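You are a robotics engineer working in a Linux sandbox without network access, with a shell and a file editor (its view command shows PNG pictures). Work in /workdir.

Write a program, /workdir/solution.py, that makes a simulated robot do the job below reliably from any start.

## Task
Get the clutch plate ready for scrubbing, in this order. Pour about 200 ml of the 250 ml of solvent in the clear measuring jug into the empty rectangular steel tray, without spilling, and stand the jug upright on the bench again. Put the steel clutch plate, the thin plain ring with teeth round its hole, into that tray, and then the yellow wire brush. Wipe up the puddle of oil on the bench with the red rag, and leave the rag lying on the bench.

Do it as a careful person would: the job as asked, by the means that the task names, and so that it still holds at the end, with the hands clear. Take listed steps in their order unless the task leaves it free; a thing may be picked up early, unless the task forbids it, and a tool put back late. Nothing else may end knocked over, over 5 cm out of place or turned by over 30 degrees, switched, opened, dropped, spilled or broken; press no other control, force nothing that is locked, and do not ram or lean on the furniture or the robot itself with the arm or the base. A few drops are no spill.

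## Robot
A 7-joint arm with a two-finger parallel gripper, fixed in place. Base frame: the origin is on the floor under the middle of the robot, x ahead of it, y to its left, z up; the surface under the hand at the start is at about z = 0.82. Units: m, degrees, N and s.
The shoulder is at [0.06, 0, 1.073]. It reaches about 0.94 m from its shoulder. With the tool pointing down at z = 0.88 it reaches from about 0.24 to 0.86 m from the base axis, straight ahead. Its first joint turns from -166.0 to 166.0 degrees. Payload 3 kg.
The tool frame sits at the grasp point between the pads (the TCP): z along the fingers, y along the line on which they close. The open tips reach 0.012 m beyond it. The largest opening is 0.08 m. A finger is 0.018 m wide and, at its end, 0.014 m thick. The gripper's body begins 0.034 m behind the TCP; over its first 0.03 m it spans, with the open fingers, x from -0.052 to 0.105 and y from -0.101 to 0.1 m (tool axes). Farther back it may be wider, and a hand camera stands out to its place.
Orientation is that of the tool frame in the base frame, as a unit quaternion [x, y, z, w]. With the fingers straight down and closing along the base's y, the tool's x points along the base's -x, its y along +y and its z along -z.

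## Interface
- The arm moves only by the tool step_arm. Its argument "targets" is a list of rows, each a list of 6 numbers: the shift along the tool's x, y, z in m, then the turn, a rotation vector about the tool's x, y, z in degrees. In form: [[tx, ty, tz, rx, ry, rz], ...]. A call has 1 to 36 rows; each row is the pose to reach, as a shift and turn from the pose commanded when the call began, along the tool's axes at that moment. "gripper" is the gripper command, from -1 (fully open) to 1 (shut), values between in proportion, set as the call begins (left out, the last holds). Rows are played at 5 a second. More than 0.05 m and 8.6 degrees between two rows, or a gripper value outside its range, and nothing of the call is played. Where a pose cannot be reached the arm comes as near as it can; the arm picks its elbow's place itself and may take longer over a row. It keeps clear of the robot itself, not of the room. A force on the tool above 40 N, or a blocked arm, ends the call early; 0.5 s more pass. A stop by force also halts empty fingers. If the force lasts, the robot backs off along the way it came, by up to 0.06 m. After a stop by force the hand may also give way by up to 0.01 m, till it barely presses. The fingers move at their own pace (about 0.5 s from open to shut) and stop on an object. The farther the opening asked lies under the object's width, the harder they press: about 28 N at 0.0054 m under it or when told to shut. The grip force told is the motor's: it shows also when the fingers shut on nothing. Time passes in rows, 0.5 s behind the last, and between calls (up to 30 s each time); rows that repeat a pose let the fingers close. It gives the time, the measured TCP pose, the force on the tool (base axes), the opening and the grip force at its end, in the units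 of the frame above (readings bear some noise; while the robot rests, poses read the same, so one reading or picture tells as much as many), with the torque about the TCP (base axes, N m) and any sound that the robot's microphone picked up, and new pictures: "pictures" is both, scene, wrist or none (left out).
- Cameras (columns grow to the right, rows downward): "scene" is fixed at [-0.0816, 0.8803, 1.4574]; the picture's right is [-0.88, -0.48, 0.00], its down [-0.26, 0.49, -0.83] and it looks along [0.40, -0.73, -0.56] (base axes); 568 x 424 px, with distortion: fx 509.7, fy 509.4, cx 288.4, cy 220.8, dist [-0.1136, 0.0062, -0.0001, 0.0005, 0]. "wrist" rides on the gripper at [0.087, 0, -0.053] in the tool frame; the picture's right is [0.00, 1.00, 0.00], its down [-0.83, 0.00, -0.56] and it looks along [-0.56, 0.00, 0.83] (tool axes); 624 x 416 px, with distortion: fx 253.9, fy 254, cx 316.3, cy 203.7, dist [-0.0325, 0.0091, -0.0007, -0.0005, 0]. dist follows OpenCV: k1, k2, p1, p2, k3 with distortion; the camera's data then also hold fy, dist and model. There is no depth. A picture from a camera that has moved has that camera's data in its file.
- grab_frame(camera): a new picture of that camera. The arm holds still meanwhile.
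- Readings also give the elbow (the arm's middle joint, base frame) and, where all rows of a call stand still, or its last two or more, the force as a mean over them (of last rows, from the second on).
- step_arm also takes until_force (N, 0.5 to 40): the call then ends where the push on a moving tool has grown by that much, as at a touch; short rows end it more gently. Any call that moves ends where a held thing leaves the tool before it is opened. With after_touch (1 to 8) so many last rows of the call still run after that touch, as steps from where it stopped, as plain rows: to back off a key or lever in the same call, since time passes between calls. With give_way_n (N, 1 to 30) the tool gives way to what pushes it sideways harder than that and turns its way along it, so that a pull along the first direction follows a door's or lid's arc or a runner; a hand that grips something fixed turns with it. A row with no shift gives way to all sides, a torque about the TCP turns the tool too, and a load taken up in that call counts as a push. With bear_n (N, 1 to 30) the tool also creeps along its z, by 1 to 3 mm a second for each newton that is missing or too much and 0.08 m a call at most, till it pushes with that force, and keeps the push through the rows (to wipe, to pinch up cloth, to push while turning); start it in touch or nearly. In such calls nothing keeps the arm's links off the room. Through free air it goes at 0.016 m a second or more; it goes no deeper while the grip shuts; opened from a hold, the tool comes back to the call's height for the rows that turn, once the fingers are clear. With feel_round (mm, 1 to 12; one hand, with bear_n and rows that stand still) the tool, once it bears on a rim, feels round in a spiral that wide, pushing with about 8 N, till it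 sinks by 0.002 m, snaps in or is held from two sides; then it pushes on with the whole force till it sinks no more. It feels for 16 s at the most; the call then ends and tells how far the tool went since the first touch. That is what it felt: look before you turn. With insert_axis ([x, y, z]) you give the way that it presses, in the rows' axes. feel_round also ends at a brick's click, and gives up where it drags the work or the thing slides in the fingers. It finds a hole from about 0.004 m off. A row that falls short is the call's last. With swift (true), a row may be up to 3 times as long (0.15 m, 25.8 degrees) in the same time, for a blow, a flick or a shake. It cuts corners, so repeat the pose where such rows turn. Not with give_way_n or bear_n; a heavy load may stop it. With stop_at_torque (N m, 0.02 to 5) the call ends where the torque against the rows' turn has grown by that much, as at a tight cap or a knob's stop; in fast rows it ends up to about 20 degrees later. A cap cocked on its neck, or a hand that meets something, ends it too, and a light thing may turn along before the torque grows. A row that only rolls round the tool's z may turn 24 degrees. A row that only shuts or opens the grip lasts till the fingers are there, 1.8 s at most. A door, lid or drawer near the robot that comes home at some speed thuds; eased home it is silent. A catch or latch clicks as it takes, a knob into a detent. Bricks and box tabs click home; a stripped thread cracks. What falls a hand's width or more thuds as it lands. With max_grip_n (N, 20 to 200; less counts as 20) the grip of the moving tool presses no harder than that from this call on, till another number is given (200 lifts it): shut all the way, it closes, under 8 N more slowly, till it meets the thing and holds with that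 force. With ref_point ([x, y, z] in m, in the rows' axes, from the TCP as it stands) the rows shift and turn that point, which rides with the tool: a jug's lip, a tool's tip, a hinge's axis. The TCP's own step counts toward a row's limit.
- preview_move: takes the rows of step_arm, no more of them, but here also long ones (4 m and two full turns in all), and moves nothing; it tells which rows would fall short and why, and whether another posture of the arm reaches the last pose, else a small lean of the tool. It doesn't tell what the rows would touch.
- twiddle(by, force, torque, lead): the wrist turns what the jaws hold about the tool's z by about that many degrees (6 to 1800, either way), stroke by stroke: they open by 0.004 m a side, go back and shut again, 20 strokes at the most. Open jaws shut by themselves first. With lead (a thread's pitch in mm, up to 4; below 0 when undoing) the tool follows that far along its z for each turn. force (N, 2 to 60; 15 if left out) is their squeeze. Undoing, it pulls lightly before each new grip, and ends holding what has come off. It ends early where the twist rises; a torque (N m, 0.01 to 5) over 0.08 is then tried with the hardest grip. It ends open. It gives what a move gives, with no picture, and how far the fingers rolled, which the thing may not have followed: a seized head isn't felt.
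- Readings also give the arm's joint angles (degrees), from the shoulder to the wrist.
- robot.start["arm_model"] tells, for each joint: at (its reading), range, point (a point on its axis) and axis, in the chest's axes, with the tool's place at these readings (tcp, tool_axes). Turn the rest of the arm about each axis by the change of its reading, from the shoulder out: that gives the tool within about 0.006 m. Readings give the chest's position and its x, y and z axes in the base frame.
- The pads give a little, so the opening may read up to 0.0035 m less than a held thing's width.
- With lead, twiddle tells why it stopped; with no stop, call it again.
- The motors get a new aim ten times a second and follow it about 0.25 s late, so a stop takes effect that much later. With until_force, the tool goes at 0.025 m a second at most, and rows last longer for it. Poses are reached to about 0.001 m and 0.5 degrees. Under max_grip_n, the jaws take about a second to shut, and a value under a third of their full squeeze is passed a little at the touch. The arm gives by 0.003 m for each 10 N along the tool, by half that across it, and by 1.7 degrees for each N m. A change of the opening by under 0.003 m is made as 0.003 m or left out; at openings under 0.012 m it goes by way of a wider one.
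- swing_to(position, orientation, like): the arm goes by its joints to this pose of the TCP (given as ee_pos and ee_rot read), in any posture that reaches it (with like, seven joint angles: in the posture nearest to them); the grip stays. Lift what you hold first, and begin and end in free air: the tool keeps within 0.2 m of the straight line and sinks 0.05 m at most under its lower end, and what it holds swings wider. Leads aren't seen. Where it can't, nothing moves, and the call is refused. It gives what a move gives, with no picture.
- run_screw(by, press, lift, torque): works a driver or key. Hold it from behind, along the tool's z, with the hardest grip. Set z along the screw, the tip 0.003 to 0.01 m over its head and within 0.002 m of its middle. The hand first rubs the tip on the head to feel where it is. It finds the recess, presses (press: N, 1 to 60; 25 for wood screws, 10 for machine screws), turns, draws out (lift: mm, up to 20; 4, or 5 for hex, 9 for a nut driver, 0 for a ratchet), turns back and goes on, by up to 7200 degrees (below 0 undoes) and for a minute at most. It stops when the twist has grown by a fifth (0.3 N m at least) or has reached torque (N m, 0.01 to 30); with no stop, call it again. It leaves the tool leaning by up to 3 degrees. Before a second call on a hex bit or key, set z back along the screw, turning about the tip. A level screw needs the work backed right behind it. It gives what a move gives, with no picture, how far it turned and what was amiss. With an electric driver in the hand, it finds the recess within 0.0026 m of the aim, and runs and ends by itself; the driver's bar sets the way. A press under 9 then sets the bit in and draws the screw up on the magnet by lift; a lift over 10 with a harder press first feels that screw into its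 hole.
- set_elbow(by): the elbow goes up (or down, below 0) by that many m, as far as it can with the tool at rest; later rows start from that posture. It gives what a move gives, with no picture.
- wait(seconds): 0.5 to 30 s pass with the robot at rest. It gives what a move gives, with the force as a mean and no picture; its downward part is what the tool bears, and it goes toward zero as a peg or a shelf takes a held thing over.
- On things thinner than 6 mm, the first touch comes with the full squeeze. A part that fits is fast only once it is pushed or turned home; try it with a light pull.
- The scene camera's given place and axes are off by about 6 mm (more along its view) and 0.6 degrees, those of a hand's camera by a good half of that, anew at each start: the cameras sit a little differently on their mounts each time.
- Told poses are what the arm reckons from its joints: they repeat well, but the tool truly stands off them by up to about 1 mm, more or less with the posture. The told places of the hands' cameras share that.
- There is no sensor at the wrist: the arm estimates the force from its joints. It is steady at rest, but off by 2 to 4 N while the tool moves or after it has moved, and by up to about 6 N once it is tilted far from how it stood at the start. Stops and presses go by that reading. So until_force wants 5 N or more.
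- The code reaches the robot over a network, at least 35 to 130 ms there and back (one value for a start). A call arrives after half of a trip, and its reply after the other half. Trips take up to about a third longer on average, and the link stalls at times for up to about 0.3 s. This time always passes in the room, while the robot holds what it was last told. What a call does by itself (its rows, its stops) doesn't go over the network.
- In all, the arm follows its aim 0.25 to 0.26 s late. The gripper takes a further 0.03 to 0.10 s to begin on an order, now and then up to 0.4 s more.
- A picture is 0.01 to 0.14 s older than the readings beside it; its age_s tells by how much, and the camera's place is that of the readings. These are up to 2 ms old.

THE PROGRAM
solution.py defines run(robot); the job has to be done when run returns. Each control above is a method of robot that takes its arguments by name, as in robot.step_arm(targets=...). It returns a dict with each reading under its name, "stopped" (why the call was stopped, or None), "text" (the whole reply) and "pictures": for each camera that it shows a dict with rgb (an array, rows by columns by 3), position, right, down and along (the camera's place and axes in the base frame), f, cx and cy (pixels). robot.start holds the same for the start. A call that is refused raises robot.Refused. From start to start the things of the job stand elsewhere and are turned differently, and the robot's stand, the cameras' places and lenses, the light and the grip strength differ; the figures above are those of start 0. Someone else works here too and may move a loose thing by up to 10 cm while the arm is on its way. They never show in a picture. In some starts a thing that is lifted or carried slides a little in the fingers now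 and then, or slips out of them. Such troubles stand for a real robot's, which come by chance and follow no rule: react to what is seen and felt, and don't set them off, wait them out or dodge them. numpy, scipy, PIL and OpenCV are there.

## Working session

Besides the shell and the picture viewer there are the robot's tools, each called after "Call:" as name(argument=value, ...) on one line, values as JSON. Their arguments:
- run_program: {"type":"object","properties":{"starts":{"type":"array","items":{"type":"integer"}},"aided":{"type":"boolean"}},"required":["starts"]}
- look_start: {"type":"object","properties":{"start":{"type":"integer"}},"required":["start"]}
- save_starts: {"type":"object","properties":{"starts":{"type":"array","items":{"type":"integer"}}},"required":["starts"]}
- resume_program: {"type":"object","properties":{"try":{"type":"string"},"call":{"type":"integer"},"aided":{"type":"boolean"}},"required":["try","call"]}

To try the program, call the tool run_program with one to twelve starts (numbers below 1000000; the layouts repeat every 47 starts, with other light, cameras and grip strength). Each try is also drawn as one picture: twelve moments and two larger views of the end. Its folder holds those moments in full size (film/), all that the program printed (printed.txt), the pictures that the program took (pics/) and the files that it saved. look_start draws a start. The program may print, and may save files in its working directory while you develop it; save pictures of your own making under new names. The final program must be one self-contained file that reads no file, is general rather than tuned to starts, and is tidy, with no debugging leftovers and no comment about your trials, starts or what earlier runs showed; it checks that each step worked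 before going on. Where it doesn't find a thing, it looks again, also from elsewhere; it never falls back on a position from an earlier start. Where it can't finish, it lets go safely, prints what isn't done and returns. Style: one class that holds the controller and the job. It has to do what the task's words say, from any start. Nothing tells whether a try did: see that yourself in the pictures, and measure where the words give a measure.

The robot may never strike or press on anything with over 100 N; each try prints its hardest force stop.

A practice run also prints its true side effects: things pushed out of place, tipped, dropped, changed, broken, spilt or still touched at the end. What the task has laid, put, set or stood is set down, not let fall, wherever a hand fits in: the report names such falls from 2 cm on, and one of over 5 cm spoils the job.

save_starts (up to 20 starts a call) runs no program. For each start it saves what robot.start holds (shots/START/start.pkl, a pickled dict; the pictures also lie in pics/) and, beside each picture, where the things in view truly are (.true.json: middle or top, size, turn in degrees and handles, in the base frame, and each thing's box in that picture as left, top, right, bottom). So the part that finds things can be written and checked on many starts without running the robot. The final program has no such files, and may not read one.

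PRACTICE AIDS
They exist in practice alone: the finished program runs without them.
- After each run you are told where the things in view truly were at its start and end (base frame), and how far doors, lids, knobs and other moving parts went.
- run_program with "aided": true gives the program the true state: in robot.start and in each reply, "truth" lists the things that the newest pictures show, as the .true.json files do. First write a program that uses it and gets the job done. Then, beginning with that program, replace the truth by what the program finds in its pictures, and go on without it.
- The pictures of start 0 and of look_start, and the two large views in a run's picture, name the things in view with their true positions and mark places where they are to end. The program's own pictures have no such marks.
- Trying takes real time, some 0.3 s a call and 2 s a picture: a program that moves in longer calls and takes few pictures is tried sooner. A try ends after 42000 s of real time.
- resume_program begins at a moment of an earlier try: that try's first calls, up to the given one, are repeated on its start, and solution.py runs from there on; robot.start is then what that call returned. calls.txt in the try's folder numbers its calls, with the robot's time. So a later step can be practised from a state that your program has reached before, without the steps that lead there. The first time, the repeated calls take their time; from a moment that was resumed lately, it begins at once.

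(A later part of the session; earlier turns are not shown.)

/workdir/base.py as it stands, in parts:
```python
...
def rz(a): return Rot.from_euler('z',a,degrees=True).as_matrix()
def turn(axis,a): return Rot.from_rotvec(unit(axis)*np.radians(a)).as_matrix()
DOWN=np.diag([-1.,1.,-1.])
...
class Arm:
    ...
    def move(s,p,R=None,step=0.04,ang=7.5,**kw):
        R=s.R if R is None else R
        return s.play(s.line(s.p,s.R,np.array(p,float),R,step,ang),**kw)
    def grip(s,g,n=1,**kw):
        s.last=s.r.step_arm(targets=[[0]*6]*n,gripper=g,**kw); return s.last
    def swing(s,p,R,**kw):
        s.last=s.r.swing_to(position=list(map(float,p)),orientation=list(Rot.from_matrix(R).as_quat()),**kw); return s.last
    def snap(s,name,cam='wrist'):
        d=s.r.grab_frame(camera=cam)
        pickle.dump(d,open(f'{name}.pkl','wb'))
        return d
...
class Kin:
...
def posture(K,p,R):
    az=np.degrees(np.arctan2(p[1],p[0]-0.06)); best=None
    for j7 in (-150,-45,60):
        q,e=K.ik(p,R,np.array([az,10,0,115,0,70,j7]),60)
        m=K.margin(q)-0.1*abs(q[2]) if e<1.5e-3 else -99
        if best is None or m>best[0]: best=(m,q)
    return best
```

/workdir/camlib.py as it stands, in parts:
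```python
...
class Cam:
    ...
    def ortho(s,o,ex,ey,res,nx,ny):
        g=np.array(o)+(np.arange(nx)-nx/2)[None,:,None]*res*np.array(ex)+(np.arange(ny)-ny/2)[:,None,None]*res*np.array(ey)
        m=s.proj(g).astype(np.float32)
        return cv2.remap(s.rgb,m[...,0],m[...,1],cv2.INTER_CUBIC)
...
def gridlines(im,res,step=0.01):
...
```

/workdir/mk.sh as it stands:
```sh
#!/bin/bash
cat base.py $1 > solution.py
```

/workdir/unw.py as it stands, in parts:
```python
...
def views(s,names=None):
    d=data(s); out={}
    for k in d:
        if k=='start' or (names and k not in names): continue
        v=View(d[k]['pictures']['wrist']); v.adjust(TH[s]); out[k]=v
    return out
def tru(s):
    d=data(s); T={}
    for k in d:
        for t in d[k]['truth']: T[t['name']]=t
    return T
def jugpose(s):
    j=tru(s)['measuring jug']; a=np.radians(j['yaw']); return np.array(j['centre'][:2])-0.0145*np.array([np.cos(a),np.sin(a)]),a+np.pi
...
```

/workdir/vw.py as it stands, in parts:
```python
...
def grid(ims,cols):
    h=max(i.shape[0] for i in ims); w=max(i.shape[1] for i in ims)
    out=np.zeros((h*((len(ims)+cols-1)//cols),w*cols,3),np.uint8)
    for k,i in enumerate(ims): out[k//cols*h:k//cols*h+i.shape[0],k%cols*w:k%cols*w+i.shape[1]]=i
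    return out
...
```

View /workdir/tmp/a.png

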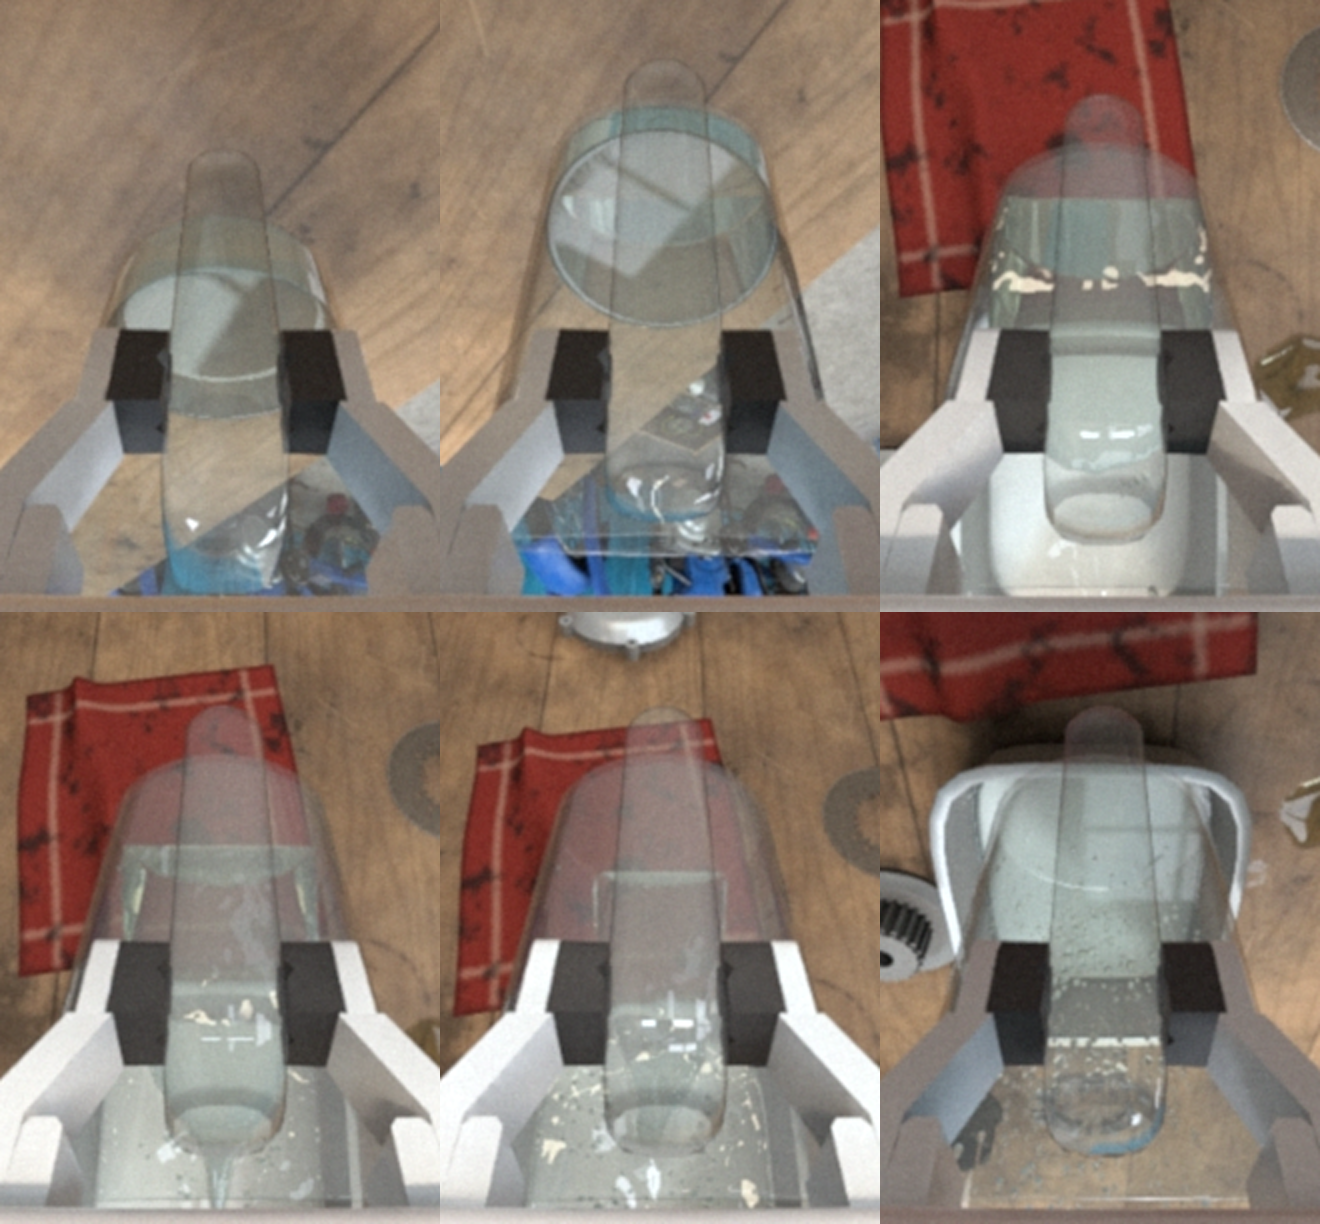

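```bash
cd /workdir; cat > e7.py <<'E'
def run(robot):
    a=Arm(robot); K=Kin(robot.start)
    def tr(n):
        for t in a.snap('x','scene')['truth']:
            if t['name']==n: return t
    C=[((-0.093,0,0.119),0,0),((-0.090,0,0.126),0,0),((-0.086,0,0.130),0,0),((-0.072,0,0.132),0,0),((-0.072,0,0.126),0,0),((-0.088,0,0.127),0,40),((0,0.056,0.122),0,0),((-0.024,0.051,0.122),25,0)]
    for k,(g,dy,phi) in enumerate(C):
        j=tr('measuring jug'); c=np.array(j['centre']); yaw=j['yaw']+180
        Rj=rz(yaw); o=np.r_[c[:2],0.82]+Rj@[0.0145,0,0]
        p=o+Rj@g; R=Rj@rz(dy)@turn([0,1,0],-phi)@DOWN
        if k==0: a.swing(p+[0,0,0.07],R,like=list(posture(K,p,R)[1]))
        a.move(p+[0,0,0.07],R,gripper=0); a.move(p,R,step=0.02)
        a.grip(1,4); a.move(p+[0,0,0.08],R,step=0.01); j=tr('measuring jug'); a.last=robot.wait(seconds=3); j2=tr('measuring jug'); a.snap(f'lift{k}')
        print(g,dy,phi,a.last['width'],a.last['grasp_force'],'tilt',j['tilt'],j2['tilt'],j2['foot_top_z'])
        a.move(p+[0,0,0.03],R,step=0.02); a.move(p-[0,0,0.003],R,step=0.004,until_force=7)
        a.grip(0,3); a.move(a.p+[0,0,0.07])
E
./mk.sh e7.py
```

```text
(no output)
```

Call:
run_program(starts=[2], aided=true)

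```text
start 2: the program ran to its end; ended at 129 s after 105 calls; force stops 0; side effects: none; picture: runs/012_start2/film.png
truly, at the start (base frame, m): measuring jug middle [0.477, 0.247, 0.892], turned 156.0 degrees; wash tray middle [0.67, -0.16, 0.847], turned 90.0 degrees; workbench top top [0.708, -0.13, 0.82], turned -90.0 degrees; steel clutch plate middle [0.419, -0.517, 0.821], turned 98.0 degrees; yellow wire brush middle [0.451, -0.081, 0.826], turned 114.0 degrees; red rag middle [0.72, -0.42, 0.823], its own corners [[0.624, -0.554, 0.821], [0.841, -0.52, 0.821], [0.814, -0.286, 0.821], [0.59, -0.317, 0.821]], 99% lying open
truly, at the end (base frame, m): measuring jug middle [0.427, 0.284, 0.892], turned 160.0 degrees; wash tray middle [0.67, -0.16, 0.847], turned 90.0 degrees; workbench top top [0.708, -0.13, 0.82], turned -90.0 degrees; steel clutch plate middle [0.419, -0.517, 0.821], turned 98.0 degrees; yellow wire brush middle [0.451, -0.081, 0.826], turned 114.0 degrees; red rag middle [0.72, -0.42, 0.823], its own corners [[0.624, -0.554, 0.821], [0.841, -0.52, 0.821], [0.814, -0.286, 0.821], [0.59, -0.317, 0.821]], 99% lying open; friction disc middle [0.678, 0.141, 0.828], turned 26.0 degrees; friction disc middle [0.678, 0.143, 0.825], turned 13.0 degrees; friction disc middle [0.678, 0.145, 0.822], turned 0.0 degrees; cross screwdriver middle [0.688, 0.57, 0.835], turned 3.0 degrees; spanner middle [0.698, 0.625, 0.824], turned -2.0 degrees
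(-0.093, 0, 0.119) 0 0 0.0218 31.6 tilt 12 12 [0.867, 1.045]
(-0.09, 0, 0.126) 0 0 0.0218 32.0 tilt 9 9 [0.876, 1.047]
(-0.086, 0, 0.13) 0 0 0.0218 31.6 tilt 1 1 [0.899, 1.046]
(-0.072, 0, 0.132) 0 0 0.0218 32.2 tilt 0 0 [0.9, 1.045]
(-0.072, 0, 0.126) 0 0 0.0 24.9 tilt 22 22 [0.866, 1.066]
(-0.088, 0, 0.127) 0 40 0.0218 32.3 tilt 10 10 [0.874, 1.047]
(0, 0.056, 0.122) 0 0 0.0044 32.4 tilt 5 5 [0.891, 1.045]
(-0.024, 0.051, 0.122) 25 0 0.0044 32.1 tilt 5 5 [0.887, 1.047]
```

```bash
cd /workdir; cat > e7.py <<'E'
def run(robot):
    a=Arm(robot); K=Kin(robot.start)
    def tr(n):
        for t in a.snap('x','scene')['truth']:
            if t['name']==n: return t
    C=[(-0.089,0,0.133),(-0.085,0,0.131),(-0.085,0,0.135),(-0.081,0,0.134),(-0.076,0,0.135),(-0.072,0,0.135),(-0.072,0,0.139)]
    for k,g in enumerate(C):
        j=tr('measuring jug'); c=np.array(j['centre']); yaw=j['yaw']+180
        Rj=rz(yaw); o=np.r_[c[:2],0.82]+Rj@[0.0145,0,0]
        p=o+Rj@g; R=Rj@DOWN
        if k==0: a.swing(p+[0,0,0.07],R,like=list(posture(K,p,R)[1]))
        a.move(p+[0,0,0.05],R,gripper=0); a.move(p,R,step=0.02)
        a.grip(1,4); a.snap(f'grip{k}'); a.move(p+[0,0,0.08],R,step=0.01); j=tr('measuring jug'); t0=j['tilt']
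        a.move(a.p,Rj@turn([0,1,0],-25)@DOWN,ang=2); a.move(a.p,R,ang=2); j2=tr('measuring jug'); a.snap(f'lift{k}')
        th=np.radians(j2['tilt']-25)
        print(g,a.last['width'],a.last['grasp_force'],'sag',t0,'after back tilt',j2['tilt'],'max lever %.3f'%((-g[0]-0.004)*np.cos(th)-(g[2]-0.04)*np.sin(th)))
        a.move(p+[0,0,0.035],R,step=0.02); a.move(p-[0,0,0.003],R,step=0.004,until_force=7)
        a.grip(0,3); a.move(a.p+[0,0,0.05])
E
./mk.sh e7.py
```

```text
(no output)
```

Call:
run_program(starts=[0,39], aided=true)

```text
start 0: the program ran to its end; ended at 140 s after 106 calls; force stops 0; side effects: jug tipped; spilled 248 ml or g; something was spilt; picture: runs/013_start0/film.png
truly, at the start (base frame, m): measuring jug middle [0.179, 0.419, 0.892], turned -11.0 degrees; wash tray middle [0.587, 0.29, 0.847], turned 135.0 degrees; workbench top top [0.593, 0.338, 0.82], turned -45.0 degrees; steel clutch plate middle [0.653, -0.045, 0.821], turned -7.0 degrees; yellow wire brush middle [0.303, 0.163, 0.826], turned -91.0 degrees; red rag middle [0.806, 0.142, 0.823], its own corners [[0.833, -0.022, 0.821], [0.963, 0.157, 0.821], [0.778, 0.302, 0.821], [0.642, 0.122, 0.821]], 99% lying open; friction disc middle [0.38, 0.508, 0.828], turned 71.0 degrees; friction disc middle [0.378, 0.51, 0.825], turned 58.0 degrees; friction disc middle [0.377, 0.511, 0.822], turned 45.0 degrees
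truly, at the end (base frame, m): measuring jug middle [0.248, 0.55, 0.868], turned 68.0 degrees; wash tray middle [0.587, 0.29, 0.847], turned 135.0 degrees; steel clutch plate middle [0.653, -0.045, 0.821], turned -7.0 degrees; yellow wire brush middle [0.303, 0.163, 0.826], turned -91.0 degrees; friction disc middle [0.38, 0.508, 0.828], turned 71.0 degrees; friction disc middle [0.379, 0.51, 0.825], turned 58.0 degrees; friction disc middle [0.377, 0.511, 0.822], turned 45.0 degrees; clutch basket middle [0.483, 0.631, 0.84], turned 45.0 degrees; cross screwdriver middle [0.084, 0.819, 0.835], turned 48.0 degrees; clutch bolt middle [0.646, 0.611, 0.828], turned 33.0 degrees; clutch bolt middle [0.667, 0.589, 0.828], turned 53.0 degrees; bolt dish middle [0.67, 0.614, 0.834], turned 45.0 degrees
(-0.089, 0, 0.133) 0.0219 28.4 sag 15 after back tilt 57 max lever 0.023
(-0.085, 0, 0.131) 0.0 21.6 sag 86 after back tilt 86 max lever -0.040
(-0.085, 0, 0.135) 0.0 22.2 sag 86 after back tilt 86 max lever -0.044
(-0.081, 0, 0.134) 0.0 21.4 sag 86 after back tilt 86 max lever -0.045
(-0.076, 0, 0.135) 0.0 21.7 sag 86 after back tilt 86 max lever -0.048
(-0.072, 0, 0.135) 0.0 21.4 sag 86 after back tilt 86 max lever -0.050
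(-0.072, 0, 0.139) 0.0 22.0 sag 86 after back tilt 86 max lever -0.054

start 39: the program ran to its end; ended at 134 s after 106 calls; force stops 0; side effects: none; picture: runs/013_start39/film.png
truly, at the start (base frame, m): measuring jug middle [0.227, 0.473, 0.892], turned -50.0 degrees; wash tray middle [0.587, 0.431, 0.847], turned 135.0 degrees; workbench top top [0.593, 0.479, 0.82], turned -45.0 degrees; steel clutch plate middle [0.426, 0.188, 0.821], turned 167.0 degrees; yellow wire brush middle [0.304, 0.303, 0.826], turned -93.0 degrees; red rag middle [0.806, 0.283, 0.823], its own corners [[0.833, 0.12, 0.821], [0.963, 0.298, 0.821], [0.778, 0.444, 0.821], [0.642, 0.264, 0.821]], 99% lying open
truly, at the end (base frame, m): measuring jug middle [0.263, 0.432, 0.892], turned -58.0 degrees; wash tray middle [0.587, 0.431, 0.847], turned 135.0 degrees; workbench top top [0.593, 0.479, 0.82], turned -45.0 degrees; steel clutch plate middle [0.426, 0.188, 0.821], turned 167.0 degrees; yellow wire brush middle [0.304, 0.303, 0.826], turned -93.0 degrees; red rag middle [0.806, 0.283, 0.823], its own corners [[0.833, 0.12, 0.821], [0.963, 0.298, 0.821], [0.778, 0.444, 0.821], [0.642, 0.264, 0.821]], 99% lying open; friction disc middle [0.38, 0.65, 0.828], turned 71.0 degrees; friction disc middle [0.378, 0.651, 0.825], turned 58.0 degrees; friction disc middle [0.377, 0.653, 0.822], turned 45.0 degrees
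(-0.089, 0, 0.133) 0.0 30.0 sag 0 after back tilt 0 max lever 0.116
(-0.085, 0, 0.131) 0.0218 39.0 sag 0 after back tilt 1 max lever 0.111
(-0.085, 0, 0.135) 0.0218 38.9 sag 1 after back tilt 7 max lever 0.106
(-0.081, 0, 0.134) 0.0218 38.8 sag 0 after back tilt 2 max lever 0.108
(-0.076, 0, 0.135) 0.0218 39.3 sag 8 after back tilt 13 max lever 0.090
(-0.072, 0, 0.135) 0.0217 39.0 sag 1 after back tilt 8 max lever 0.093
(-0.072, 0, 0.139) 0.0217 38.9 sag 0 after back tilt 0 max lever 0.103
```

```bash
cd /workdir
cat > avg.py <<'E'
from col import *
res=0.0004
def ob(v,c,a,z,n=500,ch=None):
    ex=np.array([np.cos(a),np.sin(a),0]); ey=np.array([-np.sin(a),np.cos(a),0])
    return v.ortho(np.r_[c,z],ex,ey,res,n,n).astype(np.float32)
A=[];B=[];C=[];D=[];E_=[];F=[]
for s in STARTS:
    V=views(s); T=tru(s); c,a=jugpose(s)
    if 'jtop' in V:
        A.append(ob(V['jtop'],c,a,0.965,640)); B.append(ob(V['jtop'],c,a,0.956,640))
    t=T['wash tray']
    if 'tray' in V: C.append(ob(V['tray'],t['centre'][:2],np.radians(t['yaw']),0.875,640)) if s not in (6,21) else 0
    for k in('j0','j1','jlow'):
        if k in V:
            v=V[k]; d=v.o[:2]-c; side=abs(np.sin(np.arctan2(d[1],d[0])-a))
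            if side>0.85: D.append(v.ortho(np.r_[c,0.89],[np.cos(a),np.sin(a),0],[0,0,-1],res,640,640).astype(np.float32)) if k=='jlow' else E_.append(v.ortho(np.r_[c,0.89],[np.cos(a),np.sin(a),0],[0,0,-1],res,640,640).astype(np.float32))
def st(L,k=3):
    im=np.mean(L,0); return gridlines(np.clip((im-im.mean((0,1)))*k+128,0,255).astype(np.uint8),res)[:,:,::-1]
print(len(A),len(C),len(D),len(E_))
cv2.imwrite('tmp/a.png',grid([st(A,4),st(C,1.3),st(D),st(E_)],2))
E
python3 avg.py
```

```text
14 12 2 4
```

View /workdir/tmp/a.png

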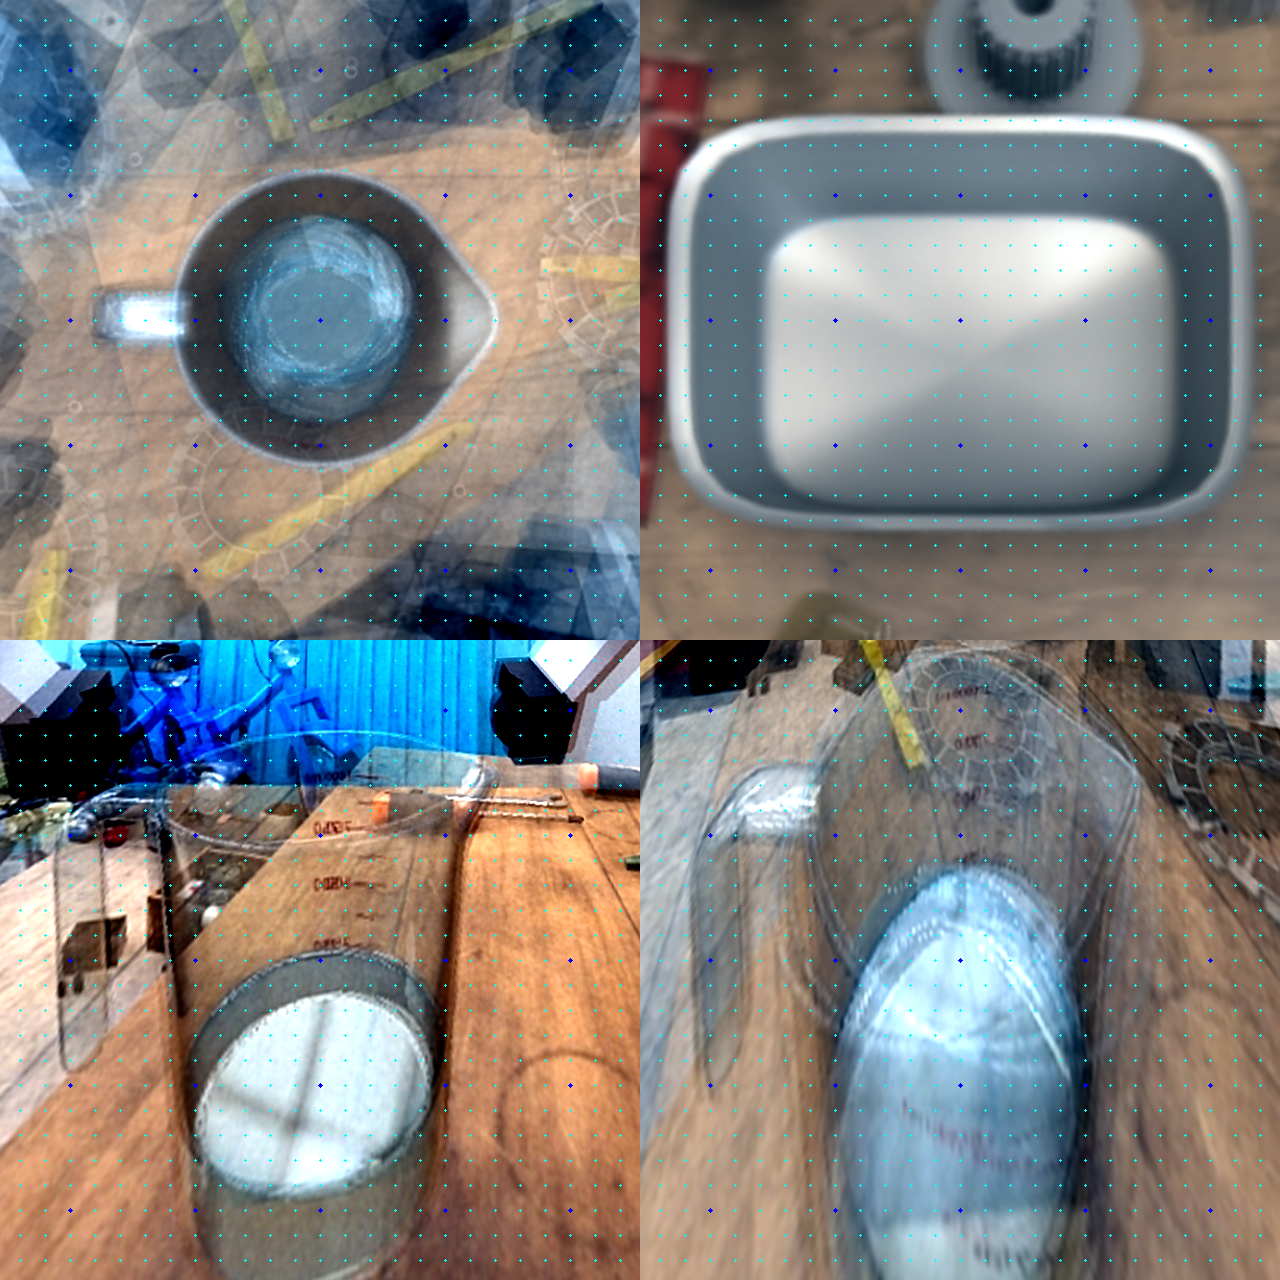

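```bash
cd /workdir && ls && cat base.py && cat mk.sh
```

```text
avg.py
base.py
cal.py
camlib.py
col.py
dv.py
e1.py
e2.py
e3.py
e4.py
e5.py
e6.py
e7.py
mk.sh
montage.py
pics
runs
shots
solution.py
start0
th.pkl
tmp
truthlib.py
unw.py
vw.py
import numpy as np, pickle
from scipy.spatial.transform import Rotation as Rot

def unit(v):
    v=np.asarray(v,float); return v/np.linalg.norm(v)
def rz(a): return Rot.from_euler('z',a,degrees=True).as_matrix()
def turn(axis,a): return Rot.from_rotvec(unit(axis)*np.radians(a)).as_matrix()
DOWN=np.diag([-1.,1.,-1.])
def down(yaw): return rz(yaw)@DOWN
CAM_P=np.array([0.087,0,-0.053])
class Arm:
    def __init__(s,robot):
        s.r=robot; s.last=robot.start; s.n=0
        s.T={t['name']:t for t in robot.start.get('truth',[])} if isinstance(robot.start.get('truth',[]),list) else {t['name']:t for t in robot.start['truth']['things']}
    @property
    def p(s): return np.array(s.last['ee_pos'])
    @property
    def R(s): return Rot.from_quat(s.last['ee_rot']).as_matrix()
    def rows(s,poses):
        p,R=s.p,s.R
        return [list(R.T@(q-p))+list(Rot.from_matrix(R.T@Q).as_rotvec(degrees=True)) for q,Q in poses]
    def line(s,p0,R0,p,R,step=0.04,ang=7.5):
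        w=Rot.from_matrix(R@R0.T).as_rotvec()
        n=max(1,int(np.ceil(max(np.linalg.norm(p-p0)/step,np.degrees(np.linalg.norm(w))/ang))))
        return [(p0+(p-p0)*k/n,Rot.from_rotvec(w*k/n).as_matrix()@R0) for k in range(1,n+1)]
    def play(s,poses,**kw):
        while poses:
            s.last=s.r.step_arm(targets=s.rows(poses[:36]),**kw); poses=poses[36:]
            if s.last['stopped']: break
        return s.last
    def move(s,p,R=None,step=0.04,ang=7.5,**kw):
        R=s.R if R is None else R
        return s.play(s.line(s.p,s.R,np.array(p,float),R,step,ang),**kw)
    def grip(s,g,n=1,**kw):
        s.last=s.r.step_arm(targets=[[0]*6]*n,gripper=g,**kw); return s.last
    def swing(s,p,R,**kw):
        s.last=s.r.swing_to(position=list(map(float,p)),orientation=list(Rot.from_matrix(R).as_quat()),**kw); return s.last
    def snap(s,name,cam='wrist'):
        d=s.r.grab_frame(camera=cam)
        pickle.dump(d,open(f'{name}.pkl','wb'))
        return d
    def brief(s,tag=''):
        l=s.last
        print(tag,l["time_s"],l["ee_pos"],"F",l["contact_force"],"w",l["width"],l["grasp_force"],(l["stopped"] or "")[:60])

class Kin:
    def __init__(s,start):
        m=start['arm_model']; s.at=np.array(m['at']); s.lo,s.hi=np.array(m['range']).T
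        C=np.array(start['chest axes']).T; c=np.array(start['chest position'])
        s.pt=np.array(m['point'])@C.T+c; s.ax=np.array([unit(a) for a in np.array(m['axis'])@C.T])
        s.tcp=C@np.array(m['tcp'])+c; s.R0=Rot.from_matrix(C@np.array(m['tool_axes']).T).as_matrix()
        s.K=np.array([np.cross(np.eye(3),a) for a in s.ax]); s.K2=s.K@s.K
    def fk(s,q):
        d=np.radians(q-s.at); E=np.eye(3)+np.sin(d)[:,None,None]*s.K+(1-np.cos(d))[:,None,None]*s.K2
        R=np.eye(3); t=np.zeros(3); P=np.empty((7,3)); A=np.empty((7,3))
        for i in range(7):
            P[i]=R@s.pt[i]+t; A[i]=R@s.ax[i]
            R=R@E[i]; t=P[i]-R@s.pt[i]
        return R@s.tcp+t,R@s.R0,P,A
    def ik(s,p,R,q,it=30):
        q=np.array(q,float); mid=(s.lo+s.hi)/2; half=(s.hi-s.lo)/2
        for k in range(it):
            p0,R0,P,A=s.fk(q)
            e=np.r_[p-p0,0.3*Rot.from_matrix(R@R0.T).as_rotvec()]
            J=np.vstack([np.cross(A,p0-P).T,0.3*A.T])
            Ji=J.T@np.linalg.inv(J@J.T+1e-4*np.eye(6))
            x=(q-mid)/half; g=-0.3*x**5; g[2]-=0.1*x[2]
            dq=Ji@e+(np.eye(7)-Ji@J)@g
            dq*=min(1,0.3/max(abs(dq).max(),1e-9))
            q=np.clip(q+np.degrees(dq),s.lo,s.hi)
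            if np.linalg.norm(e)<5e-4 and abs(dq).max()<0.004: break
        p0,R0,_,_=s.fk(q)
        return q,np.linalg.norm(np.r_[p-p0,0.3*Rot.from_matrix(R@R0.T).as_rotvec()])
    def margin(s,q): return min((q-s.lo).min(),(s.hi-q).min())

def view_pose(target,dist,az,el):
    d=np.array([np.cos(np.radians(az))*np.cos(np.radians(el)),np.sin(np.radians(az))*np.cos(np.radians(el)),-np.sin(np.radians(el))])
    R=rz(az)@turn([0,1,0],el-56)@DOWN
    return np.array(target)-dist*d-R@CAM_P,R
def posture(K,p,R):
    az=np.degrees(np.arctan2(p[1],p[0]-0.06)); best=None
    for j7 in (-150,-45,60):
        q,e=K.ik(p,R,np.array([az,10,0,115,0,70,j7]),60)
        m=K.margin(q)-0.1*abs(q[2]) if e<1.5e-3 else -99
        if best is None or m>best[0]: best=(m,q)
    return best
#!/bin/bash
cat base.py $1 > solution.py
```

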